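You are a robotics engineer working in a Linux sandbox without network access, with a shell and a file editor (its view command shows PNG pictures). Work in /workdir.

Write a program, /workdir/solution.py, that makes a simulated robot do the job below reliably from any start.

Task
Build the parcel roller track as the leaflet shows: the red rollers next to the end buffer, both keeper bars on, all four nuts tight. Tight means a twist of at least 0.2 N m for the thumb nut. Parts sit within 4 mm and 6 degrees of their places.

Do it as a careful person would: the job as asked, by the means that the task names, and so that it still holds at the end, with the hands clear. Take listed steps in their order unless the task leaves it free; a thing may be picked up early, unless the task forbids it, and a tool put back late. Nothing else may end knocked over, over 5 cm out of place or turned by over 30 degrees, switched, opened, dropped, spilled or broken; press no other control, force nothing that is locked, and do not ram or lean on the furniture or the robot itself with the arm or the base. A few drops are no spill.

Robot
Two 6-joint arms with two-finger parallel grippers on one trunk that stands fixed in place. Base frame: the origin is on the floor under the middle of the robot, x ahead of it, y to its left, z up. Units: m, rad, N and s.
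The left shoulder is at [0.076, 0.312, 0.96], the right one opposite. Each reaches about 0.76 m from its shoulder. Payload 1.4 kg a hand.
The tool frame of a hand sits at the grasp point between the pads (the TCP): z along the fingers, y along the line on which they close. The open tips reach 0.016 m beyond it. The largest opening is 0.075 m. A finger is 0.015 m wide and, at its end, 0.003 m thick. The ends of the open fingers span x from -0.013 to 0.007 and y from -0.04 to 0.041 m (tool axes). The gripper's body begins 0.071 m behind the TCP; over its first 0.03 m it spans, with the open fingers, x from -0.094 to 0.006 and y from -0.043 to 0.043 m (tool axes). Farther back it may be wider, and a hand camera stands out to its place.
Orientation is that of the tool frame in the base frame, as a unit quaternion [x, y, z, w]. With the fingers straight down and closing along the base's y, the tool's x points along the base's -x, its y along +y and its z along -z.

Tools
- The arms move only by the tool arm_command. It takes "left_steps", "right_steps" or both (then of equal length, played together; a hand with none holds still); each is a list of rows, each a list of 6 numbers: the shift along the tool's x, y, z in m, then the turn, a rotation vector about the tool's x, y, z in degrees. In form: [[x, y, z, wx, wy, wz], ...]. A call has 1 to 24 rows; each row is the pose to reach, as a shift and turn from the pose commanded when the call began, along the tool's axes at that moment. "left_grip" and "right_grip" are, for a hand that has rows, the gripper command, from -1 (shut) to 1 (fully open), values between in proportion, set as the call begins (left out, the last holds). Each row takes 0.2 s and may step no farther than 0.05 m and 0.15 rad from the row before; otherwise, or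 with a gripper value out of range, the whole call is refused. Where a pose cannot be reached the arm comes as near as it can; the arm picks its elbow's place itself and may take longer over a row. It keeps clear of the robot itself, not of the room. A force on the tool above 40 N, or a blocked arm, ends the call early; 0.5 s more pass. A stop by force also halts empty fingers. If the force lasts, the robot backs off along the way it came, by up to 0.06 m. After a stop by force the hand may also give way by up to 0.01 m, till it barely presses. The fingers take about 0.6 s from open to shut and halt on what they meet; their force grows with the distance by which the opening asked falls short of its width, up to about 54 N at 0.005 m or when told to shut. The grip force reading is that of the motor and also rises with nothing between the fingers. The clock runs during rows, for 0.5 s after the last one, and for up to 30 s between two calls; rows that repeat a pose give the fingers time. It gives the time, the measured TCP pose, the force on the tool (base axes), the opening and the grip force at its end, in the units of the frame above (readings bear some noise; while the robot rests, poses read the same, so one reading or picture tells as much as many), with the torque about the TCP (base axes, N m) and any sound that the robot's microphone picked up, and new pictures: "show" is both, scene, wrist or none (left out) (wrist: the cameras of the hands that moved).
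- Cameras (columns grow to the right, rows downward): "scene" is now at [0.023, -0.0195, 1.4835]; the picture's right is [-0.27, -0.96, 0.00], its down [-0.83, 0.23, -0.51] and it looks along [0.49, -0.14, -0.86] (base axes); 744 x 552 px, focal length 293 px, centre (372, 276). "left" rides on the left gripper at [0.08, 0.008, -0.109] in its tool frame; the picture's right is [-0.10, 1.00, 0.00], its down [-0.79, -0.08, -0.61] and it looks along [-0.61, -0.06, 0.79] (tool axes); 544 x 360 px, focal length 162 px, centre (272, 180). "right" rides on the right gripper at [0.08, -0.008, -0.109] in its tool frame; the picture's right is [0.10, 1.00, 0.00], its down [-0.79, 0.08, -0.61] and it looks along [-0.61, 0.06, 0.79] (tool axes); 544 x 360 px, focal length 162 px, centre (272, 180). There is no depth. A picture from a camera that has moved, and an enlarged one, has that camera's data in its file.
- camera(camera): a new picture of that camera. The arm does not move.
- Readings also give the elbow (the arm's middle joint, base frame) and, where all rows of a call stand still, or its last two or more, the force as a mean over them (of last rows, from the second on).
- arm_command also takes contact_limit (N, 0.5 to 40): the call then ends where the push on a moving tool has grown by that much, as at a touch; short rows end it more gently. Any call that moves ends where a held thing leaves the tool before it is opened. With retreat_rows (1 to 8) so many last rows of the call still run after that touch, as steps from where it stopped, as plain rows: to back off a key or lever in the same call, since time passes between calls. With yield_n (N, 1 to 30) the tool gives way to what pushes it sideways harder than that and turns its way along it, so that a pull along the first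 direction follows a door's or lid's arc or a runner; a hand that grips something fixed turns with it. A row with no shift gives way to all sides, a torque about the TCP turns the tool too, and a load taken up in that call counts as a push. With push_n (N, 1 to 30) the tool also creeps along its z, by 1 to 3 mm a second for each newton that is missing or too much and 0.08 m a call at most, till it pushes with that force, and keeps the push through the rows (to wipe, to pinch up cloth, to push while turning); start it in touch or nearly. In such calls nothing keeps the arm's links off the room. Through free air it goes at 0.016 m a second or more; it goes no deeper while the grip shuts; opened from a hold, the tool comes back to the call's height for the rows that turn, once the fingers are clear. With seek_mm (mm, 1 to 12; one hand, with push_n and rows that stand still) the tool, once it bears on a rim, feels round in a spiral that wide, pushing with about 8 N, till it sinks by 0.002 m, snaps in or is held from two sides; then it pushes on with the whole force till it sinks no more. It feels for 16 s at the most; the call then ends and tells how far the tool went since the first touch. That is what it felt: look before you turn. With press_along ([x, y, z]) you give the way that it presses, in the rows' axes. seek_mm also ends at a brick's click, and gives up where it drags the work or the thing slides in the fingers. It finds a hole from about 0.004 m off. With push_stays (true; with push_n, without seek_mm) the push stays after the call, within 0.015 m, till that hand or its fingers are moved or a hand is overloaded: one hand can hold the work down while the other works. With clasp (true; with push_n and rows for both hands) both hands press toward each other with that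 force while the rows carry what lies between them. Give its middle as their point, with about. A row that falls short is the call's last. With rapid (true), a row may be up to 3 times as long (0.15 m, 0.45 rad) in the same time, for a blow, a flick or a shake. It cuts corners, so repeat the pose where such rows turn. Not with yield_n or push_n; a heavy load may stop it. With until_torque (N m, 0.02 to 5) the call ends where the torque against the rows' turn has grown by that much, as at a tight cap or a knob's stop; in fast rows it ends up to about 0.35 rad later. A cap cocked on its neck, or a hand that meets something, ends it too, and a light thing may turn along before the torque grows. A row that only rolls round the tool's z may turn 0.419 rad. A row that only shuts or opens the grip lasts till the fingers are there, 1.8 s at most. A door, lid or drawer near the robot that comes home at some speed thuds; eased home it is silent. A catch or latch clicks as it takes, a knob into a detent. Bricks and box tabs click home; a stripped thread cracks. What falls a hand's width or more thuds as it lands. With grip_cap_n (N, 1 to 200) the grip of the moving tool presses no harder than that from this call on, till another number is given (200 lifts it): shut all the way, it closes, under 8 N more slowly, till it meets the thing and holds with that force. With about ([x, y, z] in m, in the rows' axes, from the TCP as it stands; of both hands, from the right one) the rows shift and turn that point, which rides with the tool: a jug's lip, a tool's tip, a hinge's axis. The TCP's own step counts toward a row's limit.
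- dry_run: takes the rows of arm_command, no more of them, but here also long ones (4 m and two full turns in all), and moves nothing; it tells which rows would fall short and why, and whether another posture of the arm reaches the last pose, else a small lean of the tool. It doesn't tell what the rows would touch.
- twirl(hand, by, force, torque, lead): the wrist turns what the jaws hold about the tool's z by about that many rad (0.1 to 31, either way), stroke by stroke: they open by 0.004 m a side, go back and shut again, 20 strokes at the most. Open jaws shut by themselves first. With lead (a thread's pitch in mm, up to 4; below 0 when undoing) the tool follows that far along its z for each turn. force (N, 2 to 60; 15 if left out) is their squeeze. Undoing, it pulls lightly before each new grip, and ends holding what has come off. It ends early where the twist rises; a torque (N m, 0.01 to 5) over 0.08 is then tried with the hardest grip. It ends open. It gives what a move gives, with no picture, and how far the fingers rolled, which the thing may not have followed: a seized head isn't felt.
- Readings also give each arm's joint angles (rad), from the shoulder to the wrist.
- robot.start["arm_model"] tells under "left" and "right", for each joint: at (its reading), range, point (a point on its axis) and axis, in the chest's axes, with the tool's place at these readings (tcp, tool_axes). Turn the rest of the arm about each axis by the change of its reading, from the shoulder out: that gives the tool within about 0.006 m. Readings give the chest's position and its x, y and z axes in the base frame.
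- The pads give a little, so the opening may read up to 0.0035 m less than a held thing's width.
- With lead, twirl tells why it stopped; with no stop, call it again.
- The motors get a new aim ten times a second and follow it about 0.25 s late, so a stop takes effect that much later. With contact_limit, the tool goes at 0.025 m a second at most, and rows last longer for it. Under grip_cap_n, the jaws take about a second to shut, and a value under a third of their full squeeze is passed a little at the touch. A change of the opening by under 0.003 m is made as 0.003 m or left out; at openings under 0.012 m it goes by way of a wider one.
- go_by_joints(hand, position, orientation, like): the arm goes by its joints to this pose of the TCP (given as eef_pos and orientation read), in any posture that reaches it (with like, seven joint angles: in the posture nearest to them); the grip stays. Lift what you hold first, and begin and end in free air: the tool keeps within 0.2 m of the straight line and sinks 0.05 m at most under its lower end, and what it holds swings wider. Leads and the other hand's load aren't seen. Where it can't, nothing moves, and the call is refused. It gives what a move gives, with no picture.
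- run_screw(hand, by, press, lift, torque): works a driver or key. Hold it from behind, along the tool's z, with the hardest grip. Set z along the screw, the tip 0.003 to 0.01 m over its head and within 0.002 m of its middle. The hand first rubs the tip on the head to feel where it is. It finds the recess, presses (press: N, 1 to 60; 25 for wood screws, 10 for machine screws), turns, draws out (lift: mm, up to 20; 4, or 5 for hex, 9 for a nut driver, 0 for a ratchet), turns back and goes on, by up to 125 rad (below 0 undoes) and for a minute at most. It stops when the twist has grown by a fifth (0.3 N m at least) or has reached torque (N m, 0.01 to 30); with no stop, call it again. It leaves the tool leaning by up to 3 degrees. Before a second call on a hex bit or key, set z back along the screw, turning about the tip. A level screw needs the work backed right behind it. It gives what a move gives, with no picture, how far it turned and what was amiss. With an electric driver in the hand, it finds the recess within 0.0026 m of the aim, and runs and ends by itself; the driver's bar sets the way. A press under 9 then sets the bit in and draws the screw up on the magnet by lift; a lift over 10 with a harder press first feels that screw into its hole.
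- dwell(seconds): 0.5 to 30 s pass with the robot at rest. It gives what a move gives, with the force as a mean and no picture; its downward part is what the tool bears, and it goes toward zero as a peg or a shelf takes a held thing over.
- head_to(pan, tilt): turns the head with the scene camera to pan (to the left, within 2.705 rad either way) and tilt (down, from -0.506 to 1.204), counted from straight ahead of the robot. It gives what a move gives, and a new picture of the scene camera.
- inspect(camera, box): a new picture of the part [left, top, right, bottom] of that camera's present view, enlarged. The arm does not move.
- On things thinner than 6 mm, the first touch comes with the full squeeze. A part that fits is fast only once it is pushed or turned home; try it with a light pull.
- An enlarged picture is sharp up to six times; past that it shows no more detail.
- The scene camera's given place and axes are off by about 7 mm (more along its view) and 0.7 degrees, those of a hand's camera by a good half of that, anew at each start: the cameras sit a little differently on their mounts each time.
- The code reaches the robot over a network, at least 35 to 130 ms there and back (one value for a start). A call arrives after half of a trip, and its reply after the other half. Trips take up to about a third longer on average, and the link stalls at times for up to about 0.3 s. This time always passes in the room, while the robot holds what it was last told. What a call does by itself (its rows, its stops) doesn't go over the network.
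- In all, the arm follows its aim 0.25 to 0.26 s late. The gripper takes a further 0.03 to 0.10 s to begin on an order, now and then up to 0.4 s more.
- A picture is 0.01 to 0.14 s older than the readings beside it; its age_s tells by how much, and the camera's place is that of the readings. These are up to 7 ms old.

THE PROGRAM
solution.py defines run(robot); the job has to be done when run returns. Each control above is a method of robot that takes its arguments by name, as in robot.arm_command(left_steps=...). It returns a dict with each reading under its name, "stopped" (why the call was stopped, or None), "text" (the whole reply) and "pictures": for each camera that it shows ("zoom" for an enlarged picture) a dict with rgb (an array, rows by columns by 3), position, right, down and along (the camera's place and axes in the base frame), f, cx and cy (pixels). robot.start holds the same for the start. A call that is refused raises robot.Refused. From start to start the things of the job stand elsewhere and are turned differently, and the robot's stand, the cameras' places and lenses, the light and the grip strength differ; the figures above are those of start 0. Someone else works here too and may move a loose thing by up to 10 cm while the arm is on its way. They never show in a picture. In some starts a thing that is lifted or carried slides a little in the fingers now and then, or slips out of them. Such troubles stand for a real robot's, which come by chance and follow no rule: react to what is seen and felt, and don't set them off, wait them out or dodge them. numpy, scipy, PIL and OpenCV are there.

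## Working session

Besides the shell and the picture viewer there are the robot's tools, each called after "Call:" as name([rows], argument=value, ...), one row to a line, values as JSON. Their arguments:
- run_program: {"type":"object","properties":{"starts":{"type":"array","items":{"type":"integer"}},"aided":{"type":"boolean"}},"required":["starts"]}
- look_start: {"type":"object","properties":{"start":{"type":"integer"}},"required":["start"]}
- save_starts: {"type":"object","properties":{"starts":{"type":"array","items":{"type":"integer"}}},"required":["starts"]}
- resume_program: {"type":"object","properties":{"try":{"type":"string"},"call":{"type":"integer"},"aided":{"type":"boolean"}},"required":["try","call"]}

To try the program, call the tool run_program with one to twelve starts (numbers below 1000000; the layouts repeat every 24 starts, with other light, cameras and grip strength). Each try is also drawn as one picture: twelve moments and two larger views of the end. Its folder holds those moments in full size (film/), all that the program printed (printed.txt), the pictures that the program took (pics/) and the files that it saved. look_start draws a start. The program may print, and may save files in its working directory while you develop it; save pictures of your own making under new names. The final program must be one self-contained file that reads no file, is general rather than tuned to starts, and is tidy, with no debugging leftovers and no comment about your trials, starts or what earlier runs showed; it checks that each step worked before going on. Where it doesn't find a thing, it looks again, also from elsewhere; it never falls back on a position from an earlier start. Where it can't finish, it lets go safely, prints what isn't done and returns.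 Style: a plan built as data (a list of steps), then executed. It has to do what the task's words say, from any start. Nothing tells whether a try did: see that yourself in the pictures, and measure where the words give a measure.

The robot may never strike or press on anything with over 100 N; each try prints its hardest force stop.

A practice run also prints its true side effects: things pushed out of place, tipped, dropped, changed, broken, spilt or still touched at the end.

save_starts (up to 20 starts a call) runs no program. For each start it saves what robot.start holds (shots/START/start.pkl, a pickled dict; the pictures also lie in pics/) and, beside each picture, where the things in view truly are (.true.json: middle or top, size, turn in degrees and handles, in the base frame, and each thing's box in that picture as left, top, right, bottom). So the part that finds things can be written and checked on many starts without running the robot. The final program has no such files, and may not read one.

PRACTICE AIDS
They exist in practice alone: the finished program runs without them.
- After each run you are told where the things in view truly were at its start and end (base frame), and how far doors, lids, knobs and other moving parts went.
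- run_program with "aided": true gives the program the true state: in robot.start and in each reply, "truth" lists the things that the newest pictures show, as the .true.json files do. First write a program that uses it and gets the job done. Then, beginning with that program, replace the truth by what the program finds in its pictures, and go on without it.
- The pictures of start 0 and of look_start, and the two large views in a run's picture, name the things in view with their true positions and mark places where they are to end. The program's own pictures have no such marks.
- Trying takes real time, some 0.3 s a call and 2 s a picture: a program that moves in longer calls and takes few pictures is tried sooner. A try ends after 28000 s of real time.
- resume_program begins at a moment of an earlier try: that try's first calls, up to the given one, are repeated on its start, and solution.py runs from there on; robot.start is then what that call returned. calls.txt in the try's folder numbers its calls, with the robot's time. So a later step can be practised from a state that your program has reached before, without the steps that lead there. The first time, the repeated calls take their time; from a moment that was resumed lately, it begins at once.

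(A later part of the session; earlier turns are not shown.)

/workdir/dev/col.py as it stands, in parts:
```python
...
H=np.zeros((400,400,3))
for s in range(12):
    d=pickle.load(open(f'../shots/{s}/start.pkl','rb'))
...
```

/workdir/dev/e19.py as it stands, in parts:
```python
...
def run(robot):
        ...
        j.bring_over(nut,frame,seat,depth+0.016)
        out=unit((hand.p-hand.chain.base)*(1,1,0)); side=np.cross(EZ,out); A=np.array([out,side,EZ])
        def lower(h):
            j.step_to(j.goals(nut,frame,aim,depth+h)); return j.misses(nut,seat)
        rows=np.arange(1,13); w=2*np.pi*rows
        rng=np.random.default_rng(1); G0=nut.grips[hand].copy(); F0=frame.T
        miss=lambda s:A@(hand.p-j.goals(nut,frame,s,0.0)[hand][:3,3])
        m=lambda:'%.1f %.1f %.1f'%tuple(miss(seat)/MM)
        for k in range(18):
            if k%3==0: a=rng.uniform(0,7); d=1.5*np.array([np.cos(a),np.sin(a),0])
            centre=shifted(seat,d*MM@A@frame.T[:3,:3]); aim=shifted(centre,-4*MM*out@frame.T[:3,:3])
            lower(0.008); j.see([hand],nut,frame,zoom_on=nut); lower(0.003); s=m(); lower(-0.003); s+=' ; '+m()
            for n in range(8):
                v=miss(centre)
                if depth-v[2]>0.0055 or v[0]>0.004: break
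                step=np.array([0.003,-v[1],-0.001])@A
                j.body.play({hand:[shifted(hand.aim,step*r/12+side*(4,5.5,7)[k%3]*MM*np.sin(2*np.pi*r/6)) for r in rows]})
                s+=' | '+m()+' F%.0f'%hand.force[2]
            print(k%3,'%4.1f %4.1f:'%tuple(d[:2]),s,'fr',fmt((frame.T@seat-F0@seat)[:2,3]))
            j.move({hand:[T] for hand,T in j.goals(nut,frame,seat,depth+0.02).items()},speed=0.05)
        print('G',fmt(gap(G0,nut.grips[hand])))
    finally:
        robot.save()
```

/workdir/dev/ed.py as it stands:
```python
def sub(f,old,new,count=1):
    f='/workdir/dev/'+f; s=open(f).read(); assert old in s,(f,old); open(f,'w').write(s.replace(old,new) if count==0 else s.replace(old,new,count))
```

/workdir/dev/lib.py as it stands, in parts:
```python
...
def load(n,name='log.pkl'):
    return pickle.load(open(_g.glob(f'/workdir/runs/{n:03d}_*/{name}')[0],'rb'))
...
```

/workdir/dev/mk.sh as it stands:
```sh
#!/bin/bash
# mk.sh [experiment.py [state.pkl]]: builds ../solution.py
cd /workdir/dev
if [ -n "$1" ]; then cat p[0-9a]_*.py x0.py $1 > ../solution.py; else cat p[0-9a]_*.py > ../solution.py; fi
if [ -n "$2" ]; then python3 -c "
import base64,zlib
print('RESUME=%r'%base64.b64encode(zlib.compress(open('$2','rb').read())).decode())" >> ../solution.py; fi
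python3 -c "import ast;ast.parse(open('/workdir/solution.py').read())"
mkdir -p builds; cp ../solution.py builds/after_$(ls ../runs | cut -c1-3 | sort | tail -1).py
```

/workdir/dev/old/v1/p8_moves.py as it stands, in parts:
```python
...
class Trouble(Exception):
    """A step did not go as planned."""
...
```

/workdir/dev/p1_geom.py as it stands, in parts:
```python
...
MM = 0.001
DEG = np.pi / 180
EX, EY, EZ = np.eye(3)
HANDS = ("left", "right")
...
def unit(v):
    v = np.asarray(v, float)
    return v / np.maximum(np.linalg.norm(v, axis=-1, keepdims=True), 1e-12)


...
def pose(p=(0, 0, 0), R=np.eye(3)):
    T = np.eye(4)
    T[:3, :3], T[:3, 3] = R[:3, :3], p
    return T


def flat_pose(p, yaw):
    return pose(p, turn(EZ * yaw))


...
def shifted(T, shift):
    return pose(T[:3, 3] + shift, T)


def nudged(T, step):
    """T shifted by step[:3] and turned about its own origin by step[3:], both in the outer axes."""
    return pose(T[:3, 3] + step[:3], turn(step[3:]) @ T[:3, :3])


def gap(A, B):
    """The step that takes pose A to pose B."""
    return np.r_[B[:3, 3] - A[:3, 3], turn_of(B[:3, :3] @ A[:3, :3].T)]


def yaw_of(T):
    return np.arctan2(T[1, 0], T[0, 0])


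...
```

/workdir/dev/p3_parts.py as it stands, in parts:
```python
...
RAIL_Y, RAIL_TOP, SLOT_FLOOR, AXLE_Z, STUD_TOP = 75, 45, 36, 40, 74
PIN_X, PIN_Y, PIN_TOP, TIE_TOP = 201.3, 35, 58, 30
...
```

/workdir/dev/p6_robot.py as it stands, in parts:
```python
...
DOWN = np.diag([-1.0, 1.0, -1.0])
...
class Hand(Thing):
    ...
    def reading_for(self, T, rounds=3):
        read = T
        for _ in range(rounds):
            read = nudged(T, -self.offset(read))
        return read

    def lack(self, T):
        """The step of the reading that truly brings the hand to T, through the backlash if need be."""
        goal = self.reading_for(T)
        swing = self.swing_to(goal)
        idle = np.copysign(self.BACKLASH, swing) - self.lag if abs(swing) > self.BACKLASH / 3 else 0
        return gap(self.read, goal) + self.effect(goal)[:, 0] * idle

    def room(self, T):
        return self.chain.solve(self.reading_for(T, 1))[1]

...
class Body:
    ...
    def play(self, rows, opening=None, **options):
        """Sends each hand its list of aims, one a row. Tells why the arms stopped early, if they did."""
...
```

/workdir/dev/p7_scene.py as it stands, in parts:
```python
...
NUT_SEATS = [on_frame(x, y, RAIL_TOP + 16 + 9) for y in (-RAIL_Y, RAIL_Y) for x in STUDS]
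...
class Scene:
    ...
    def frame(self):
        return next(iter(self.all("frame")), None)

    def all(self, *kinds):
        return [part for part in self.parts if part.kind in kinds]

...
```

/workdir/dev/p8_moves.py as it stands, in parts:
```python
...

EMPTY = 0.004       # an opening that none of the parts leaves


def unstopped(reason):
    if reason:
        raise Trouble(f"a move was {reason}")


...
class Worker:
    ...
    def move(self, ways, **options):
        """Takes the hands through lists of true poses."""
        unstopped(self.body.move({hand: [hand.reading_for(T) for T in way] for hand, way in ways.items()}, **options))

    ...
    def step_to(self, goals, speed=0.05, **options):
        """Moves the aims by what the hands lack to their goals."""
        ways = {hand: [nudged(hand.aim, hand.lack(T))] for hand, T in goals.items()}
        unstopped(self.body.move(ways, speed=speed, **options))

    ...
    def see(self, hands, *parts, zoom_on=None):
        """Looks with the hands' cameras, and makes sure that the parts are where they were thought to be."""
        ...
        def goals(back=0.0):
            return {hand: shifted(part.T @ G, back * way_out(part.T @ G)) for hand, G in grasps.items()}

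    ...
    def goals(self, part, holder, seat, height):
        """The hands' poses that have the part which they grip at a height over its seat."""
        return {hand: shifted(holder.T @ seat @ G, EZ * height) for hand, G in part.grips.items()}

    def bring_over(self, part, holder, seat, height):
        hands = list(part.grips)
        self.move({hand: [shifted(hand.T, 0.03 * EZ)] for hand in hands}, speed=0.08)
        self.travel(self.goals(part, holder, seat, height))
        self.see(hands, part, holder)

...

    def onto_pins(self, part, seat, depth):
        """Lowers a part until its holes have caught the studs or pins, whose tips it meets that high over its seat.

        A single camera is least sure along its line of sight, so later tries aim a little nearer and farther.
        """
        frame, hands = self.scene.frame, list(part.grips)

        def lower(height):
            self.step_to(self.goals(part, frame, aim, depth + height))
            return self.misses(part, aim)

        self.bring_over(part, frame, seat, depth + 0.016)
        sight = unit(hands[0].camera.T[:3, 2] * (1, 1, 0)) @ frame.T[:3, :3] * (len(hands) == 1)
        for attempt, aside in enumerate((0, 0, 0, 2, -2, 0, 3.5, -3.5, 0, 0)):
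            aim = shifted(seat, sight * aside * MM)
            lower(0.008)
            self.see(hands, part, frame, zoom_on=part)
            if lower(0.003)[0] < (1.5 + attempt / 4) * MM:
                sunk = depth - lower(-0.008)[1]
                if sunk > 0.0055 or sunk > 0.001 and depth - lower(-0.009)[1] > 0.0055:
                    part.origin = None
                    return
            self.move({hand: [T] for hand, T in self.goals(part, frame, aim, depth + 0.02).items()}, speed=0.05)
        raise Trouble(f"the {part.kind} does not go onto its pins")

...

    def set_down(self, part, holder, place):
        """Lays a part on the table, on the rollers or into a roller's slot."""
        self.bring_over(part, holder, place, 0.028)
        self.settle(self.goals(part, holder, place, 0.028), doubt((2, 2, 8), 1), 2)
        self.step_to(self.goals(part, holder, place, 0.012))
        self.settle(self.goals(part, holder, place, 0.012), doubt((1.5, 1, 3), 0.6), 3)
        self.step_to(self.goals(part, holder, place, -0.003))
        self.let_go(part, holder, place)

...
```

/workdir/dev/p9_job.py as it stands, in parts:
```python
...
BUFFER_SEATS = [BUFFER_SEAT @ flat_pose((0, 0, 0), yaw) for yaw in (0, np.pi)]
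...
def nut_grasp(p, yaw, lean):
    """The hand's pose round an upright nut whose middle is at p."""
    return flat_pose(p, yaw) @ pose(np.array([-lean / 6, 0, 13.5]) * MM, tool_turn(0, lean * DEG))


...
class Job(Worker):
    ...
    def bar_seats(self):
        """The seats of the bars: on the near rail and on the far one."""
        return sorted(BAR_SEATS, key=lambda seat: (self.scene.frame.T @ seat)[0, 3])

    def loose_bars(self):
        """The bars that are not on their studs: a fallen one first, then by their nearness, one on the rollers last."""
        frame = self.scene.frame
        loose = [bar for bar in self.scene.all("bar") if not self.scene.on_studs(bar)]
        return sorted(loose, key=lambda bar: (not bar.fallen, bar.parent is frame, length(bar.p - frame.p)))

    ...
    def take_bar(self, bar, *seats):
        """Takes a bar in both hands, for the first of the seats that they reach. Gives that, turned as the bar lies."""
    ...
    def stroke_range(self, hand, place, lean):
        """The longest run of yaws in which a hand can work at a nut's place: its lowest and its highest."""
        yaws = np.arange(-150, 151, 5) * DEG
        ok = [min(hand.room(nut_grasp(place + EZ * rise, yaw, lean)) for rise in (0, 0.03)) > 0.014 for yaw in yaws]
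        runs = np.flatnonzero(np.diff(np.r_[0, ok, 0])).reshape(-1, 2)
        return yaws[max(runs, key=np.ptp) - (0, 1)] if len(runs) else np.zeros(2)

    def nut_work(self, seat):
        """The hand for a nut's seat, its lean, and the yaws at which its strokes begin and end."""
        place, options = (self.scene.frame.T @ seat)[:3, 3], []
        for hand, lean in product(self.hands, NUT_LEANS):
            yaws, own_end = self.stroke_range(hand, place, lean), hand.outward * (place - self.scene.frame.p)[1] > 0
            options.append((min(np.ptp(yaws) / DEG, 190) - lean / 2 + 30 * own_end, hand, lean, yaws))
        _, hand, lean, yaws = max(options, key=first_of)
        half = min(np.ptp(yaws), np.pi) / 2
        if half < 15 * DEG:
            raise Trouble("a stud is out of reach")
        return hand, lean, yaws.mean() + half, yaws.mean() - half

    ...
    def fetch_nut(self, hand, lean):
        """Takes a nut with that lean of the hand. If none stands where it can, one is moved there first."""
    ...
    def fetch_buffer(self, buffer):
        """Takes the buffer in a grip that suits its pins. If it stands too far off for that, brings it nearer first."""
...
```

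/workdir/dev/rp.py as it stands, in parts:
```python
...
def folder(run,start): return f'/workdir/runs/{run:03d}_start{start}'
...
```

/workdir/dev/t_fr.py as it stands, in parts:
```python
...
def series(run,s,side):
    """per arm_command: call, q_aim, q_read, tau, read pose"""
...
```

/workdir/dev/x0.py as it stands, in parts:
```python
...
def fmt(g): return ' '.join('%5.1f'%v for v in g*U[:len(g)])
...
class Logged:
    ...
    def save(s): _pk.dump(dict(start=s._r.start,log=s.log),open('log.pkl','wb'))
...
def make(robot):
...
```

```bash
cd /workdir/dev; export OMP_NUM_THREADS=1 OPENBLAS_NUM_THREADS=1; cat > t_z.py <<'E'
from t_fr import *
for s in (97,99,101,103,105,106):
  for side in HANDS:
    S=[x for x in series(35,s,side) if x['q'][2]>55*DEG and abs(x['qa']-x['q']).max()>1e-6]
    d=np.array([x['qa']-x['q'] for x in S]); t=-np.array([x['tau'] for x in S])
    ok=np.abs(d).max(1)<4*DEG; d,t=d[ok],t[ok]
    print(s,side,len(d),' | '.join('k %5.0f r %.2f sd %.2f m %.2f'%(np.polyfit(d[:,j],t[:,j],1)[0],np.corrcoef(d[:,j],t[:,j])[0,1],d[:,j].std()/DEG,d[:,j].mean()/DEG) for j in range(6)))
E
python3 t_z.py
```

```text
97 left 183 k    20 r 0.19 sd 0.16 m -0.07 | k    44 r 0.51 sd 0.37 m 0.06 | k    39 r 0.25 sd 0.30 m -0.13 | k     6 r 0.10 sd 0.50 m 0.06 | k     1 r 0.03 sd 0.25 m -0.03 | k     5 r 0.58 sd 0.66 m -0.26
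97 right 229 k     3 r 0.04 sd 0.21 m -0.12 | k    36 r 0.46 sd 0.42 m -0.01 | k    37 r 0.34 sd 0.45 m -0.19 | k    -6 r -0.11 sd 0.65 m -0.00 | k     6 r 0.31 sd 0.36 m 0.01 | k     8 r 0.69 sd 0.59 m 0.17
99 left 203 k    25 r 0.27 sd 0.20 m -0.08 | k    42 r 0.42 sd 0.40 m 0.09 | k    50 r 0.38 sd 0.42 m -0.09 | k    11 r 0.17 sd 0.58 m -0.08 | k     6 r 0.28 sd 0.32 m -0.08 | k     8 r 0.71 sd 0.67 m -0.24
99 right 236 k     3 r 0.06 sd 0.28 m -0.19 | k    37 r 0.50 sd 0.48 m -0.07 | k    16 r 0.15 sd 0.41 m -0.21 | k     6 r 0.11 sd 0.60 m 0.04 | k     1 r 0.07 sd 0.30 m -0.15 | k     6 r 0.56 sd 0.57 m 0.07
101 left 247 k    14 r 0.16 sd 0.20 m -0.04 | k    38 r 0.39 sd 0.44 m -0.02 | k    37 r 0.29 sd 0.45 m 0.02 | k     7 r 0.11 sd 0.57 m -0.25 | k     2 r 0.14 sd 0.38 m 0.05 | k     6 r 0.57 sd 0.66 m -0.26
101 right 272 k    -3 r -0.03 sd 0.21 m -0.07 | k    30 r 0.34 sd 0.44 m -0.13 | k    42 r 0.41 sd 0.50 m -0.04 | k    -0 r -0.00 sd 0.62 m -0.11 | k     3 r 0.13 sd 0.28 m -0.00 | k     7 r 0.71 sd 0.66 m 0.16
103 left 209 k    17 r 0.17 sd 0.19 m -0.04 | k    43 r 0.48 sd 0.44 m -0.05 | k    31 r 0.27 sd 0.42 m 0.03 | k    -5 r -0.08 sd 0.56 m -0.13 | k     1 r 0.06 sd 0.30 m -0.10 | k     7 r 0.58 sd 0.54 m -0.20
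103 right 237 k     7 r 0.06 sd 0.13 m 0.01 | k    27 r 0.35 sd 0.49 m -0.23 | k    38 r 0.29 sd 0.44 m -0.10 | k     6 r 0.08 sd 0.62 m 0.09 | k     2 r 0.11 sd 0.30 m 0.06 | k     3 r 0.48 sd 0.63 m 0.16
105 left 251 k    12 r 0.13 sd 0.19 m -0.06 | k    19 r 0.24 sd 0.51 m -0.13 | k    17 r 0.20 sd 0.68 m 0.06 | k     5 r 0.10 sd 0.84 m 0.60 | k     1 r 0.07 sd 0.50 m -0.35 | k     6 r 0.56 sd 0.65 m -0.24
105 right 327 k    -1 r -0.01 sd 0.19 m -0.03 | k    10 r 0.19 sd 0.70 m 0.18 | k     8 r 0.16 sd 1.05 m -0.57 | k    -2 r -0.05 sd 0.89 m 0.34 | k     3 r 0.22 sd 0.42 m -0.09 | k     6 r 0.50 sd 0.55 m 0.19
106 left 193 k     3 r 0.03 sd 0.18 m -0.00 | k    33 r 0.36 sd 0.37 m 0.02 | k    40 r 0.28 sd 0.39 m -0.07 | k     4 r 0.06 sd 0.49 m -0.06 | k     4 r 0.19 sd 0.30 m 0.06 | k     7 r 0.66 sd 0.63 m -0.15
106 right 302 k     8 r 0.10 sd 0.18 m -0.12 | k    41 r 0.56 sd 0.60 m 0.16 | k    37 r 0.35 sd 0.50 m -0.37 | k     3 r 0.06 sd 0.67 m 0.04 | k     3 r 0.12 sd 0.27 m 0.03 | k     6 r 0.55 sd 0.53 m 0.14
```

```bash
cd /workdir/dev; export OMP_NUM_THREADS=1 OPENBLAS_NUM_THREADS=1; python3 - <<'E'
s=open('e19.py').read()
a=s.index("            centre=shifted(seat,d"); b=s.index("                s+=' | '+m()")
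s=s[:a]+'''            centre=aim=shifted(seat,d*MM@A@frame.T[:3,:3])
            lower(0.008); j.see([hand],nut,frame,zoom_on=nut); lower(0.003); s=m(); lower(-0.006); s+=' ; '+m()
            for spot in [(0,0),(-1.5,0),(1.5,0),(-0.7,1.3),(-0.7,-1.3),(-3,0),(0.7,1.3),(0.7,-1.3)]:
                v=miss(centre)
                if depth-v[2]>0.004: break
                T=shifted(j.goals(nut,frame,centre,v[2])[hand],np.array([*spot,0])*MM@A)
                low=nudged(hand.aim,hand.lack(T)*(1,1,0,0,0,0))
                j.body.play({hand:[shifted(low,EZ*h*MM) for h in (10,20,20,16,12,8,4,0)]})
'''+s[b:]
s=s.replace("s+=' | '+m()+' F%.0f'%hand.force[2]","s+=' | (%.1f %.1f) '%tuple(d[:2]+spot)+m()")
s=s.replace("range(18)","range(12)").replace("if k%3==0: a=","if k%2==0: a=")
open('e19.py','w').write(s)
E
./mk.sh e19.py ../runs/035_start101/state_526.pkl
```

```text
(no output)
```

Call:
resume_program(try="035_start101", call=526)

```text
start 101: the program ran to its end; ended at 1034 s after 137 calls; force stops 0; side effects: track nut is still touched; picture: runs/042_start101/film.png
truly, at the start (base frame, m): steel roller middle [0.515, 0.314, 0.765], turned -66.0 degrees; steel roller middle [0.533, 0.273, 0.765], turned -66.0 degrees; steel roller middle [0.569, 0.191, 0.765], turned -66.0 degrees; steel roller middle [0.523, -0.393, 0.765], turned -95.0 degrees; steel roller middle [0.515, -0.483, 0.765], turned -95.0 degrees; steel roller middle [0.511, -0.528, 0.765], turned -95.0 degrees; brake roller middle [0.551, 0.232, 0.765], turned -66.0 degrees; brake roller middle [0.519, -0.438, 0.765], turned -95.0 degrees; keeper bar middle [0.343, -0.112, 0.748], turned -92.0 degrees; keeper bar middle [0.401, -0.102, 0.748], turned -89.0 degrees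; end buffer middle [0.648, -0.228, 0.765], turned -2.0 degrees; thumb nut middle [0.353, 0.12, 0.749], turned 102.0 degrees; thumb nut middle [0.354, 0.187, 0.749], turned -147.0 degrees; thumb nut middle [0.364, -0.354, 0.749], turned 54.0 degrees; thumb nut middle [0.356, -0.407, 0.749], turned 1.0 degrees; roller rest middle [0.542, 0.252, 0.754], turned -66.0 degrees
truly, at the end (base frame, m): steel roller middle [0.478, 0.058, 0.78], turned -90.0 degrees; steel roller middle [0.478, -0.032, 0.78], turned -90.0 degrees; steel roller middle [0.479, 0.013, 0.78], turned -90.0 degrees; steel roller middle [0.479, -0.167, 0.78], turned -90.0 degrees; steel roller middle [0.479, -0.077, 0.78], turned -90.0 degrees; steel roller middle [0.479, -0.121, 0.78], turned -90.0 degrees; brake roller middle [0.479, -0.257, 0.78], turned -90.0 degrees; brake roller middle [0.479, -0.212, 0.78], turned -90.0 degrees; keeper bar middle [0.553, -0.1, 0.793], turned -90.0 degrees; keeper bar middle [0.402, -0.099, 0.793], turned -90.0 degrees; end buffer middle [0.648, -0.228, 0.765], turned -2.0 degrees; thumb nut middle [0.549, 0.089, 0.833], turned 81.0 degrees; thumb nut middle [0.403, 0.088, 0.81], turned 163.0 degrees; thumb nut middle [0.394, -0.45, 0.749], turned 54.0 degrees; thumb nut middle [0.403, -0.286, 0.81], turned -24.0 degrees; roller rest middle [0.539, 0.253, 0.754], turned -66.0 degrees
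35 45.0 -90.0
0 -1.4 -0.6: -3.2 0.8 15.8 ; 0.1 0.0 8.4 fr   0.1  -0.1
1 -1.4 -0.6: -0.7 -2.6 20.8 ; -0.8 0.0 7.8 fr   0.3   0.0
2  1.4  0.5: 2.4 1.1 22.4 ; 4.0 1.0 12.6 | (1.4 0.5) -1.4 0.7 8.4 fr   0.2  -0.4
0  1.4  0.5: 2.7 1.1 22.4 ; 2.2 0.6 13.5 | (1.4 0.5) 3.3 0.1 13.7 | (-0.1 0.5) -1.0 -0.4 12.8 | (2.9 0.5) 2.7 1.4 13.9 | (0.7 1.8) -0.8 1.3 12.5 | (0.7 -0.8) 2.8 0.4 13.8 | (-1.6 0.5) -1.9 0.3 12.3 | (2.1 1.8) -0.5 0.6 13.0 | (2.1 -0.8) 5.3 0.2 13.8 fr   0.2  -0.6
1  0.8  1.3: 2.4 1.4 15.9 ; 4.5 1.6 14.0 | (0.8 1.3) -0.7 2.2 13.5 | (-0.7 1.3) -1.1 2.3 13.5 | (2.3 1.3) 3.9 1.1 13.3 | (0.1 2.6) -1.3 1.2 11.9 | (0.1 -0.0) -1.6 1.2 10.1 | (-2.2 1.3) -1.6 1.0 9.0 fr   0.1  -0.2
2  0.8  1.3: 2.3 0.4 22.4 ; 4.8 0.8 12.8 | (0.8 1.3) 0.7 3.0 13.3 | (-0.7 1.3) -0.9 1.7 13.1 | (2.3 1.3) -0.8 1.4 8.5 fr  -0.0  -0.2
0  1.4  0.5: 3.2 -0.4 23.1 ; 4.7 0.3 13.1 | (1.4 0.5) -0.7 1.0 12.6 | (-0.1 0.5) -0.3 0.8 12.1 | (2.9 0.5) 6.8 0.6 13.7 | (0.7 1.8) -2.2 0.7 9.6 | (0.7 -0.8) 3.4 0.4 13.5 | (-1.6 0.5) -1.9 0.6 11.7 | (2.1 1.8) -1.1 0.7 7.6 fr   0.0  -0.4
1  1.4  0.5: 2.4 1.2 20.1 ; 2.8 -0.5 13.5 | (1.4 0.5) 3.6 -0.3 13.6 | (-0.1 0.5) -0.5 -0.6 12.2 | (2.9 0.5) 1.1 0.3 13.2 | (0.7 1.8) 0.4 2.0 12.6 | (0.7 -0.8) 1.0 0.8 13.3 | (-1.6 0.5) -1.7 0.8 10.2 | (2.1 1.8) 5.0 1.5 13.8 | (2.1 -0.8) 0.3 0.2 12.9 fr  -0.0  -0.5
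2 -0.9  1.2: -2.1 -0.8 18.2 ; 2.8 2.8 13.3 | (-0.9 1.2) -2.5 2.2 13.5 | (-2.4 1.2) -2.1 0.9 11.8 | (0.6 1.2) 1.4 0.5 13.8 | (-1.6 2.5) -0.6 2.4 13.6 | (-1.6 -0.1) -2.1 0.7 12.2 | (-3.9 1.2) -4.4 0.6 13.0 | (-0.2 2.5) -0.2 1.2 13.2 | (-0.2 -0.1) 0.4 1.2 13.3 fr   0.2  -0.3
0 -0.9  1.2: 1.3 0.2 22.0 ; -1.6 0.8 5.6 fr  -0.1  -0.2
1 -1.5  0.3: -1.4 0.0 20.1 ; -0.0 0.2 12.3 | (-1.5 0.3) -2.2 0.4 12.3 | (-3.0 0.3) -2.9 0.9 12.7 | (0.0 0.3) 1.2 0.8 13.3 | (-2.2 1.6) -2.2 0.9 11.7 | (-2.2 -1.0) -2.1 0.3 12.2 | (-4.5 0.3) -4.0 0.3 13.2 | (-0.8 1.6) -2.0 0.8 12.2 | (-0.8 -1.0) -1.1 -0.1 10.8 fr  -0.7  -0.0
2 -1.5  0.3: -2.2 0.1 18.9 ; 0.8 0.2 13.0 | (-1.5 0.3) -1.4 1.3 13.0 | (-3.0 0.3) -3.1 1.0 13.3 | (0.0 0.3) -1.9 -0.3 9.5 | (-2.2 1.6) -1.7 0.7 10.8 | (-2.2 -1.0) -1.6 0.4 10.0 | (-4.5 0.3) -2.7 0.2 12.2 | (-0.8 1.6) -1.7 0.5 11.0 | (-0.8 -1.0) -1.6 -0.2 11.0 fr  -0.7   0.1
G   2.1  -1.7  -1.5  -0.4  -1.8   0.0
```

```bash
cd /workdir/dev; export OMP_NUM_THREADS=1 OPENBLAS_NUM_THREADS=1; cat ed.py; cp p8_moves.py old/p8_moves_035.py; cp p9_job.py old/p9_job_035.py; cat > e_tmp.py <<'E'
s=open('p8_moves.py').read()
a=s.index("    def onto_pins("); b=s.index("    def set_down(")
s=s[:a]+'''    def shake_down(self, part, seat, height, width):
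        """Shakes a part sideways on its way to a height over its seat, against friction. Gives what it then misses."""
        goals = self.goals(part, self.scene.frame, seat, height)
        steps = {hand: gap(hand.read, hand.reading_for(T)) for hand, T in goals.items()}
        unstopped(self.body.play({hand: [shifted(nudged(hand.aim, step * min(1, row / 14)), width * aside)
                                         for row, aside in zip(ROWS, SHAKE)] for hand, step in steps.items()}))
        return self.misses(part, seat)

    def onto_pins(self, part, seat, depth):
        """Lowers a part until its holes have caught the studs or pins, whose tips it meets that high over its seat."""
        frame, hands = self.scene.frame, list(part.grips)

        def lower(height):
            self.step_to(self.goals(part, frame, seat, depth + height))
            return self.misses(part, seat)

        self.bring_over(part, frame, seat, depth + 0.016)
        for attempt in range(8):
            lower(0.008)
            self.see(hands, part, frame, zoom_on=part)
            if lower(0.003)[0] < (2.5 + attempt / 4) * MM:
                aside, height = lower(-0.006)
                for width in (0.5, 0.7, 0.9, 0.7):
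                    if depth - height < 0.0055:
                        aside, height = self.shake_down(part, seat, min(height, depth) - 0.0025, width)
                if depth - height >= 0.0055 and aside < 0.006:
                    part.origin = None
                    return
            self.move({hand: [shifted(hand.T, 0.012 * EZ), T]
                       for hand, T in self.goals(part, frame, seat, depth + 0.02).items()}, speed=0.05)
        raise Trouble(f"the {part.kind} does not go onto its pins")

    def slide_down(self, part, seat):
        """Works a part down its pins, level and with a shake. Where it catches, it is eased up and shaken wider."""
        height, caught = self.misses(part, seat)[1], False
        for _ in range(14):
            sink, width = (0.008, 1.0) if caught else (0.012, 0.4)
            before, height = height, self.shake_down(part, seat, max(-0.003, height - sink), width)[1]
            if height < 0.003:
                return
            caught = height > 0.012 or before - height < 0.003
            if before - height < 0.003:
                self.move({hand: [shifted(hand.T, 0.004 * EZ)] for hand in part.grips}, speed=0.05)
                height = self.misses(part, seat)[1]
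        raise Trouble(f"the {part.kind} sticks on its pins")

'''+s[b:]
s=s.replace('''EMPTY = 0.004       # an opening that none of the parts leaves
''','''EMPTY = 0.004       # an opening that none of the parts leaves
ROWS = np.arange(1, 25)
SHAKE = np.sin(2 * np.pi * ROWS[:, None] / (5, 8, 1)) * (11 * MM, 9 * MM, 0) * np.minimum(1, (24 - ROWS) / 4)[:, None]
''')
open('p8_moves.py','w').write(s)
E
python3 e_tmp.py; cat > e19.py <<'E'
# repeated onto_pins with a deliberately wrong seat
def run(robot):
    robot=Logged(robot)
    try:
        j=make(robot); frame=j.scene.frame
        if WHAT in range(4):
            seat=NUT_SEATS[WHAT]; hand,lean,begin,end=j.nut_work(seat); print(lean,begin/DEG,end/DEG)
            part=j.fetch_nut(hand,lean)
            spin=(begin+end)/2-yaw_of(frame.T@seat@part.grips[hand]@pose(R=DOWN)); seat=seat@flat_pose((0,0,0),spin); depth=0.013
        elif WHAT=='buffer':
            part=j.scene.all('buffer')[0]; hand=j.fetch_buffer(part); depth=(PIN_TOP-TIE_TOP)*MM
            seat=max(BUFFER_SEATS,key=lambda seat:hand.room(frame.T@seat@part.grips[hand]))
        else:
            part=j.loose_bars()[0]; seat=j.take_bar(part,j.bar_seats()[WHAT=='far']); depth=(STUD_TOP-RAIL_TOP)*MM; hand=j.hands[0]
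        rng=np.random.default_rng(1); F0=frame.T; log=[]; old=j.misses; G0=None
        def misses(p,s):
            log.append('/'.join('%.1f %.1f %.1f'%tuple((h.p-T[:3,3])/MM-(0,0,depth/MM)) for h,T in j.goals(part,frame,seat,0.0).items())); return old(p,s)
        j.misses=misses; see=j.see; j.see=lambda *a,**k:(log.append('L'),see(*a,**k))
        for k in range(COUNT):
            a=rng.uniform(0,7); d=OFF*np.array([np.cos(a),np.sin(a),0])*(k>1); log.clear()
            j.onto_pins(part,shifted(seat,d*MM@frame.T[:3,:3]),depth); G0=part.grips[hand].copy() if G0 is None else G0
            print('%4.1f %4.1f:'%tuple(d[:2]),' | '.join(log[3:]),'fr',fmt((frame.T@seat-F0@seat)[:2,3]))
        print('G',fmt(gap(G0,part.grips[hand])),'room %.3f'%hand.room(hand.T))
    finally:
        robot.save()
E
echo "WHAT,COUNT,OFF=2,10,1.5" > e20.py; ./mk.sh "e19.py e20.py" ../runs/035_start101/state_526.pkl
```

```text
def sub(f,old,new,count=1):
    f='/workdir/dev/'+f; s=open(f).read(); assert old in s,(f,old); open(f,'w').write(s.replace(old,new) if count==0 else s.replace(old,new,count))
```

Call:
resume_program(try="035_start101", call=526)

```text
start 101: the program ran to its end; ended at 1039 s after 122 calls; force stops 0; side effects: track nut is still touched; picture: runs/043_start101/film.png
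truly, at the start (base frame, m): steel roller middle [0.515, 0.314, 0.765], turned -66.0 degrees; steel roller middle [0.533, 0.273, 0.765], turned -66.0 degrees; steel roller middle [0.569, 0.191, 0.765], turned -66.0 degrees; steel roller middle [0.523, -0.393, 0.765], turned -95.0 degrees; steel roller middle [0.515, -0.483, 0.765], turned -95.0 degrees; steel roller middle [0.511, -0.528, 0.765], turned -95.0 degrees; brake roller middle [0.551, 0.232, 0.765], turned -66.0 degrees; brake roller middle [0.519, -0.438, 0.765], turned -95.0 degrees; keeper bar middle [0.343, -0.112, 0.748], turned -92.0 degrees; keeper bar middle [0.401, -0.102, 0.748], turned -89.0 degrees; end buffer middle [0.648, -0.228, 0.765], turned -2.0 degrees; thumb nut middle [0.353, 0.12, 0.749], turned 102.0 degrees; thumb nut middle [0.354, 0.187, 0.749], turned -147.0 degrees; thumb nut middle [0.364, -0.354, 0.749], turned 54.0 degrees; thumb nut middle [0.356, -0.407, 0.749], turned 1.0 degrees; roller rest middle [0.542, 0.252, 0.754], turned -66.0 degrees
truly, at the end (base frame, m): steel roller middle [0.459, 0.061, 0.78], turned -87.0 degrees; steel roller middle [0.464, -0.028, 0.78], turned -87.0 degrees; steel roller middle [0.461, 0.017, 0.78], turned -87.0 degrees; steel roller middle [0.472, -0.163, 0.78], turned -87.0 degrees; steel roller middle [0.467, -0.073, 0.78], turned -86.0 degrees; steel roller middle [0.47, -0.118, 0.78], turned -87.0 degrees; brake roller middle [0.477, -0.253, 0.78], turned -87.0 degrees; brake roller middle [0.475, -0.208, 0.78], turned -87.0 degrees; keeper bar middle [0.542, -0.092, 0.793], turned -87.0 degrees; keeper bar middle [0.392, -0.1, 0.793], turned -87.0 degrees; end buffer middle [0.648, -0.228, 0.765], turned -2.0 degrees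; thumb nut middle [0.531, 0.096, 0.816], turned 86.0 degrees; thumb nut middle [0.381, 0.087, 0.81], turned 166.0 degrees; thumb nut middle [0.394, -0.45, 0.749], turned 54.0 degrees; thumb nut middle [0.403, -0.286, 0.81], turned -21.0 degrees; roller rest middle [0.539, 0.253, 0.754], turned -66.0 degrees
35 45.0 -90.0
-0.0 -0.0: -1.1 2.2 -0.1 | 0.9 1.0 -1.1 | -0.2 0.3 -6.9 fr  -0.9   0.4
 0.0  0.0: 0.2 -2.8 9.2 | 1.6 -1.2 15.2 | L | 0.4 -0.5 5.1 | 3.5 -1.5 0.1 | 5.7 -0.6 -0.3 | 2.5 1.1 -0.2 | -1.0 0.9 -7.2 fr  -3.6   1.5
 0.8  1.3: 1.2 0.1 2.4 | 3.8 0.5 -0.1 | 6.1 2.3 0.4 | -0.1 1.4 -6.5 fr  -3.7   1.7
 1.4  0.5: -0.4 0.9 3.0 | 0.6 0.8 -1.8 | 0.4 0.8 -7.3 fr  -3.8   1.7
-0.9  1.2: 0.2 -0.0 8.4 | -0.1 0.1 -1.7 | -0.7 0.8 -7.4 fr  -7.2   2.8
-1.5  0.3: -1.0 -0.8 9.5 | 0.2 0.3 -1.3 | -0.7 0.8 -7.3 fr  -8.6   3.6
 1.3 -0.7: -0.2 0.2 1.1 | 0.9 0.1 0.0 | 0.2 0.3 -5.9 fr -10.5   4.1
-1.4  0.4: -0.5 -0.4 9.4 | -0.6 -0.5 -1.4 | -1.7 -0.4 -7.5 fr -13.8   5.3
-1.1 -1.0: -2.3 -0.4 6.6 | -0.4 -1.4 -2.2 | -0.3 -0.3 -8.5 fr -16.4   6.3
 1.5  0.3: 3.7 -0.7 10.7 | 3.2 -0.5 -1.1 | 6.9 -2.3 -0.6 | 2.2 -1.3 -1.3 | 3.4 -1.6 -1.2 | 3.0 -1.0 -1.4 | 2.1 1.3 11.8 | L | 0.7 -1.5 5.9 | 2.5 -2.2 -1.1 | 6.9 0.0 -0.7 | 4.2 2.8 -1.4 | 2.4 -1.1 -1.4 | 3.0 -1.4 -2.0 | 2.5 -0.8 14.2 | L | 1.9 -0.4 5.5 | 0.6 1.3 -6.9 fr -19.8   7.5
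G   1.8  -1.1   0.2   4.1   6.3   0.0 room 0.084
```

```bash
cd /workdir/dev; export OMP_NUM_THREADS=1 OPENBLAS_NUM_THREADS=1; cat > e_tmp.py <<'E'
from ed import sub
sub('p8_moves.py','''        """Lowers a part until its holes have caught the studs or pins, whose tips it meets that high over its seat."""
''','''        """Lowers a part until its holes have caught the studs or pins, whose tips it meets that high over its seat.

        Where it rests on the tips it is shaken, also a little nearer and farther, as that is the hardest to see.
        """
''')
sub('p8_moves.py','''                for width in (0.5, 0.7, 0.9, 0.7):
                    if depth - height < 0.0055:
                        aside, height = self.shake_down(part, seat, min(height, depth) - 0.0025, width)
''','''                for width, farther in ((0.5, -1), (0.7, 0), (0.8, -2.5), (0.8, 2)):
                    if depth - height < 0.0055:
                        aim = shifted(seat, farther * MM * outward @ frame.T[:3, :3])
                        aside, height = self.shake_down(part, aim, min(height, depth) - 0.0025, width)
''')
sub('p8_moves.py','''        for attempt in range(8):
''','''        outward = unit(sum(hand.p - hand.chain.base for hand in hands) * (1, 1, 0))
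        for attempt in range(8):
''')
sub('p9_job.py','''            options.append((min(np.ptp(yaws) / DEG, 190) - lean / 2 + 30 * own_end, hand, lean, yaws))
''','''            room = min(hand.room(nut_grasp(place + 0.03 * EZ, yaws.mean(), lean)), 0.04)
            options.append((min(np.ptp(yaws) / DEG, 190) - lean / 2 + 30 * own_end + 800 * room, hand, lean, yaws))
''')
E
python3 e_tmp.py; cat > t_z.py <<'E'
from rp import *
import rp,glob,re
for s in range(96,108):
    d=folder(35,s); L=open(d+'/trace.txt').read()
    for m in re.finditer(r'(\d+) +[\d.]+ MARK thumb nut (\d)',L):
        st=pickle.load(open(f'{d}/state_{m[1]}.pkl','rb'))
        class R: start=st['start']; state=st; base=0; log=[]; t=0
        j=make(R); seat=NUT_SEATS[int(m[2])-1]; hand,lean,b,e=j.nut_work(seat); place=(j.scene.frame.T@seat)[:3,3]
        print(s,m[2],hand.side[0],lean,'%4.0f %4.0f'%(b/DEG,e/DEG),' | '.join('%d: %4.0f %4.0f r %3.0f'%(l,*(y:=j.stroke_range(hand,place,l))/DEG,hand.room(nut_grasp(place+0.03*EZ,y.mean(),l))/MM) for l in (0,10,20,25,30,35)))
E
python3 t_z.py
```

```text
96 1 l 10   57 -123 0: -150   85 r  68 | 10: -145   80 r 108 | 20: -140   75 r 151 | 25: -140   70 r 173 | 30: -135   70 r 173 | 35: -130   65 r 155
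96 2 r 10   97  -82 0: -110  125 r 113 | 10: -105  120 r 153 | 20: -100  115 r 160 | 25:  -95  110 r 142 | 30:  -95  110 r 125 | 35:  -90  105 r 109
97 1 l 10   68 -112 0: -140   95 r  88 | 10: -135   90 r 128 | 20: -130   85 r 171 | 25: -125   80 r 175 | 30: -125   75 r 157 | 35: -120   75 r 139
97 2 r 10  103  -77 0: -105  130 r  96 | 10: -100  125 r 138 | 20:  -95  120 r 176 | 25:  -95  115 r 158 | 30:  -90  110 r 140 | 35:  -85  110 r 123
97 3 l 30   55  -90 0:  100  100 r  15 | 10:    0    0 r  -4 | 20:  -80   45 r  39 | 25:  -85   50 r  61 | 30:  -90   55 r  83 | 35:  -90   55 r 105
97 4 r 30   85  -70 0:  110  125 r  20 | 10:    0    0 r   6 | 20:  -65   80 r  49 | 25:  -70   85 r  71 | 30:  -70   85 r  93 | 35:  -70   85 r 115
98 1 l 10   68 -112 0: -140   95 r 101 | 10: -135   90 r 143 | 20: -130   85 r 179 | 25: -125   80 r 161 | 30: -125   75 r 143 | 35: -120   75 r 127
98 2 r 10   97  -82 0: -110  125 r  86 | 10: -105  120 r 128 | 20: -100  115 r 170 | 25:  -95  115 r 155 | 30:  -90  110 r 138 | 35:  -90  105 r 121
98 3 l 20   72 -108 0:   70  100 r  28 | 10: -130   95 r  19 | 20: -110   75 r  62 | 25: -110   70 r  84 | 30: -105   70 r 106 | 35: -105   65 r 128
98 4 r 20   90  -75 0: -110  -90 r  25 | 10:    0    0 r  13 | 20:  -75   90 r  56 | 25:  -75   90 r  78 | 30:  -75   90 r 100 | 35:  -75   90 r 122
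99 1 l 10   55 -125 0: -150   80 r  71 | 10: -145   75 r 112 | 20: -140   70 r 155 | 25: -140   70 r 176 | 30: -135   65 r 170 | 35: -135   65 r 152
99 2 r 10   88  -92 0: -120  115 r  99 | 10: -115  110 r 139 | 20: -110  105 r 165 | 25: -105  100 r 148 | 30: -100  100 r 131 | 35: -100   95 r 114
99 3 l 35   45  -95 0:    0    0 r -52 | 10:    0    0 r -14 | 20:  -70   25 r  30 | 25:  -85   35 r  52 | 30:  -90   45 r  74 | 35:  -95   45 r  96
99 4 r 20   92  -88 0: -115  -85 r  27 | 10: -115  110 r  20 | 20:  -90   95 r  63 | 25:  -90   90 r  85 | 30:  -85   90 r 107 | 35:  -85   85 r 129
100 1 l 10   63 -117 0: -145   90 r  67 | 10: -140   85 r 108 | 20: -135   80 r 151 | 25: -130   75 r 173 | 30: -130   75 r 173 | 35: -125   70 r 155
100 2 r 10   88  -92 0: -120  115 r 114 | 10: -115  110 r 153 | 20: -110  105 r 158 | 25: -105  100 r 141 | 30: -100  100 r 125 | 35: -100   95 r 108
100 3 l 35   45  -90 0:    0    0 r -58 | 10:    0    0 r -19 | 20:  -60   15 r  25 | 25:  -80   30 r  48 | 30:  -85   40 r  70 | 35:  -90   45 r  92
100 4 r 20   90  -90 0: -120  -65 r  34 | 10: -115  110 r  32 | 20: -105  105 r  74 | 25: -100  100 r  96 | 30:  -95  100 r 118 | 35:  -90   95 r 140
101 1 l 10   57 -123 0: -150   85 r  68 | 10: -145   80 r 109 | 20: -140   75 r 151 | 25: -135   75 r 173 | 30: -130   70 r 173 | 35: -130   65 r 155
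101 2 r 10   92  -88 0: -115  120 r  92 | 10: -110  115 r 133 | 20: -105  110 r 169 | 25: -100  105 r 151 | 30:  -95  105 r 134 | 35:  -95  100 r 117
101 3 l 35   45  -90 0:    0    0 r -55 | 10:    0    0 r -16 | 20:  -65   20 r  27 | 25:  -80   35 r  49 | 30:  -90   40 r  71 | 35:  -90   45 r  93
101 4 r 20   85  -85 0:   95  120 r  25 | 10:    0    0 r  14 | 20:  -85   85 r  58 | 25:  -85   85 r  80 | 30:  -85   85 r 102 | 35:  -80   85 r 124
102 1 l 10   63 -117 0: -145   90 r  87 | 10: -140   85 r 127 | 20: -135   80 r 170 | 25: -130   80 r 175 | 30: -125   75 r 157 | 35: -125   70 r 140
102 2 r 10   97  -82 0: -105  125 r  93 | 10: -105  120 r 135 | 20:  -95  115 r 175 | 25:  -95  115 r 157 | 30:  -90  110 r 140 | 35:  -85  105 r 123
102 3 l 30   55  -90 0:    0    0 r -45 | 10:    0    0 r  -6 | 20:  -80   40 r  39 | 25:  -85   50 r  61 | 30:  -90   55 r  83 | 35:  -90   55 r 106
102 4 r 30   90  -75 0: -110  -95 r  23 | 10:    0    0 r   9 | 20:  -70   85 r  53 | 25:  -75   90 r  75 | 30:  -75   90 r  98 | 35:  -75   90 r 120
103 1 l 10   57 -123 0: -150   85 r  75 | 10: -145   80 r 116 | 20: -140   75 r 159 | 25: -135   70 r 181 | 30: -135   70 r 166 | 35: -130   65 r 147
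103 2 r 10   92  -88 0: -115  120 r  98 | 10: -110  115 r 139 | 20: -105  105 r 171 | 25: -105  105 r 153 | 30: -100  100 r 136 | 35:  -95  100 r 119
103 3 l 35   45  -95 0:    0    0 r -50 | 10:    0    0 r -11 | 20:  -75   30 r  34 | 25:  -85   40 r  57 | 30:  -90   45 r  79 | 35:  -95   45 r 102
103 4 r 20   85  -80 0: -115  -95 r  23 | 10:    0    0 r  12 | 20:  -80   85 r  55 | 25:  -80   85 r  78 | 30:  -80   85 r 100 | 35:  -80   85 r 122
104 1 l 10   52 -128 0: -150   80 r  48 | 10: -150   75 r  89 | 20: -145   70 r 132 | 25: -140   70 r 154 | 30: -135   65 r 176 | 35: -135   65 r 170
104 2 r 10   88  -92 0: -120  115 r 105 | 10: -115  110 r 143 | 20: -110  105 r 156 | 25: -105  100 r 139 | 30: -105   95 r 123 | 35: -100   95 r 106
104 3 l 35   35  -90 0:    0    0 r -68 | 10:    0    0 r -30 | 20:  -30  -25 r  14 | 25:  -70   20 r  36 | 30:  -85   30 r  59 | 35:  -90   35 r  81
104 4 r 10   88  -92 0:   55  115 r  36 | 10: -115  110 r  37 | 20: -110  105 r  80 | 25: -105   95 r 102 | 30: -100   90 r 124 | 35:  -95   90 r 146
105 1 l 10   45 -135 0: -150   65 r  30 | 10: -150   60 r  71 | 20: -150   60 r 114 | 25: -150   55 r 136 | 30: -150   55 r 158 | 35: -145   50 r 180
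105 2 r 10   72 -108 0: -135  100 r 112 | 10: -130   95 r 150 | 20: -125   90 r 147 | 25: -120   85 r 130 | 30: -115   85 r 114 | 35: -110   80 r  98
105 3 l 35   20  -85 0:    0    0 r -79 | 10:    0    0 r -43 | 20:    0    0 r  -7 | 25:  -60  -10 r  22 | 30:  -80   10 r  44 | 35:  -85   20 r  66
105 4 r 10   77 -103 0:   15  105 r  37 | 10: -125  100 r  51 | 20: -120   95 r  94 | 25: -115   95 r 116 | 30: -115   90 r 138 | 35: -110   85 r 160
106 1 l 10   72 -108 0: -135  100 r  84 | 10: -130   95 r 128 | 20: -125   90 r 172 | 25: -120   85 r 167 | 30: -120   85 r 149 | 35: -115   80 r 131
106 2 r 10  108  -72 0: -100  135 r  96 | 10:  -95  130 r 139 | 20:  -90  125 r 180 | 25:  -85  125 r 162 | 30:  -80  120 r 144 | 35:  -80  115 r 127
106 3 l 35   65  -90 0: -125 -120 r  17 | 10:    0    0 r   2 | 20:  -80   60 r  45 | 25:  -85   65 r  68 | 30:  -85   65 r  90 | 35:  -90   65 r 111
106 4 r 30   95  -65 0: -100  -90 r  20 | 10:    0    0 r   7 | 20:  -60   90 r  50 | 25:  -65   95 r  72 | 30:  -65   95 r  94 | 35:  -65   95 r 116
107 1 l 10   63 -117 0: -140   90 r  83 | 10: -140   85 r 124 | 20: -130   80 r 166 | 25: -130   80 r 179 | 30: -125   75 r 160 | 35: -125   75 r 142
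107 2 r 10   97  -82 0: -110  125 r  97 | 10: -105  120 r 140 | 20: -100  115 r 178 | 25:  -95  115 r 160 | 30:  -90  110 r 143 | 35:  -90  105 r 126
107 3 l 35   55  -90 0:    0    0 r -50 | 10:    0    0 r -11 | 20:  -70   35 r  33 | 25:  -80   45 r  55 | 30:  -85   50 r  78 | 35:  -90   55 r 100
107 4 r 30   85  -70 0: -110 -100 r  20 | 10:    0    0 r   4 | 20:  -65   80 r  48 | 25:  -70   85 r  70 | 30:  -70   85 r  92 | 35:  -70   85 r 115
```

```bash
cd /workdir/dev; grep MARK ../runs/035_start105/trace.txt | tail -10; echo "WHAT,COUNT,OFF=3,8,1.5" > e20.py; ./mk.sh "e19.py e20.py" ../runs/035_start106/state_605.pkl
```

```text
 207  260.4 MARK near keeper bar
 238  296.2 MARK draw the frame within reach
 265  324.2 MARK far keeper bar
 303  361.4 MARK thumb nut 1 on and tight
 447  623.5 MARK thumb nut 2 on and tight
 531  821.0 MARK thumb nut 3 on and tight
 692 1097.7 MARK thumb nut 4 on and tight
 695 1105.0 MARK free hands
 795 1326.6 MARK end buffer
 833 1365.3 MARK check the track
```

Call:
resume_program(try="035_start106", call=605)

```text
start 106: the program ran to its end; ended at 1261 s after 107 calls; force stops 0; side effects: track nut is still touched; picture: runs/044_start106/film.png
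truly, at the start (base frame, m): steel roller middle [0.542, 0.386, 0.765], turned -94.0 degrees; steel roller middle [0.538, 0.342, 0.765], turned -94.0 degrees; steel roller middle [0.532, 0.252, 0.765], turned -94.0 degrees; steel roller middle [0.624, -0.323, 0.765], turned -104.0 degrees; steel roller middle [0.602, -0.41, 0.765], turned -104.0 degrees; steel roller middle [0.591, -0.454, 0.765], turned -104.0 degrees; brake roller middle [0.535, 0.297, 0.765], turned -94.0 degrees; brake roller middle [0.613, -0.367, 0.765], turned -104.0 degrees; keeper bar middle [0.357, 0.029, 0.748], turned -91.0 degrees; keeper bar middle [0.416, -0.013, 0.748], turned -88.0 degrees; thumb nut middle [0.343, 0.269, 0.749], turned -44.0 degrees; thumb nut middle [0.415, 0.307, 0.749], turned 15.0 degrees; thumb nut middle [0.369, -0.265, 0.749], turned -112.0 degrees; thumb nut middle [0.433, -0.259, 0.749], turned 9.0 degrees; track frame middle [0.535, -0.012, 0.777], turned -90.0 degrees; roller rest middle [0.537, 0.318, 0.754], turned -94.0 degrees
truly, at the end (base frame, m): steel roller middle [0.483, 0.068, 0.78], turned -91.0 degrees; steel roller middle [0.484, 0.114, 0.78], turned -91.0 degrees; steel roller middle [0.484, 0.158, 0.78], turned -91.0 degrees; steel roller middle [0.48, -0.066, 0.78], turned -91.0 degrees; steel roller middle [0.482, 0.024, 0.78], turned -91.0 degrees; steel roller middle [0.481, -0.021, 0.78], turned -91.0 degrees; brake roller middle [0.479, -0.156, 0.78], turned -91.0 degrees; brake roller middle [0.48, -0.112, 0.78], turned -91.0 degrees; keeper bar middle [0.556, -0.001, 0.793], turned -91.0 degrees; keeper bar middle [0.405, 0.002, 0.793], turned -91.0 degrees; end buffer middle [0.692, -0.178, 0.765], turned -146.0 degrees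; thumb nut middle [0.409, 0.189, 0.81], turned -87.0 degrees; thumb nut middle [0.559, 0.187, 0.81], turned -12.0 degrees; thumb nut middle [0.402, -0.185, 0.81], turned -119.0 degrees; thumb nut middle [0.552, -0.187, 0.816], turned -4.0 degrees; track frame middle [0.48, -0.013, 0.777], turned -91.0 degrees
30 95.00000000000001 -65.0
-0.0 -0.0: -2.5 0.0 1.6 | -0.5 -0.2 -1.3 | -1.3 -0.5 -7.1 fr   0.4  -1.0
 0.0  0.0: 1.2 0.8 7.6 | 0.4 0.3 -1.4 | -0.6 -0.4 -7.8 fr  -2.3  -2.0
 0.8  1.3: 3.9 3.5 10.1 | 0.0 1.3 10.6 | L | 1.8 1.7 4.2 | 3.0 2.1 -0.9 | 5.4 2.0 -0.6 | 3.1 2.1 -0.5 | 0.5 1.2 -0.9 | 2.9 1.7 -1.1 | 2.8 2.0 12.6 | L | -1.4 1.3 -0.4 | 2.7 2.3 0.8 | -1.0 0.4 -6.0 fr  -3.8  -2.7
 1.4  0.5: 1.2 1.2 3.7 | 4.0 1.7 -0.2 | 7.0 2.0 -0.4 | 0.3 -1.4 -7.4 fr  -3.7  -2.6
-0.9  1.2: 1.0 2.8 9.2 | -0.1 1.9 -1.1 | 4.5 1.1 -0.7 | -1.0 -0.5 -8.0 fr  -3.7  -2.6
-1.5  0.3: -1.5 1.4 6.2 | 0.1 1.0 -0.9 | -0.7 -0.1 -7.0 fr  -4.1  -2.9
 1.3 -0.7: 1.7 0.3 8.7 | 3.3 -0.2 -1.0 | 5.1 -0.7 -1.1 | 3.2 -0.0 -1.6 | 1.6 -0.7 -1.2 | 4.3 -0.9 -1.6 | 2.5 0.8 12.5 | L | 3.0 -0.3 7.4 | 1.5 -0.6 -2.0 | 5.7 0.5 -1.8 | 3.4 0.4 -2.3 | -1.8 -1.0 -9.0 fr  -6.6  -3.7
-1.4  0.4: 0.5 1.6 7.9 | 2.0 2.1 -0.5 | 2.2 1.0 -0.5 | -0.5 0.2 -7.3 fr  -6.9  -3.9
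G  -0.0   0.2  -0.0   1.2  -1.1   0.0 room 0.102
```

```bash
cd /workdir/dev; sed -i 's/((0.5, -1), (0.7, 0), (0.8, -2.5), (0.8, 2))/((0.5, -2), (0.7, -1.5), (0.8, -4), (0.8, 1.5))/' p8_moves.py; echo "WHAT,COUNT,OFF=0,8,1.5" > e20.py; ./mk.sh "e19.py e20.py" ../runs/035_start105/state_303.pkl
```

```text
(no output)
```

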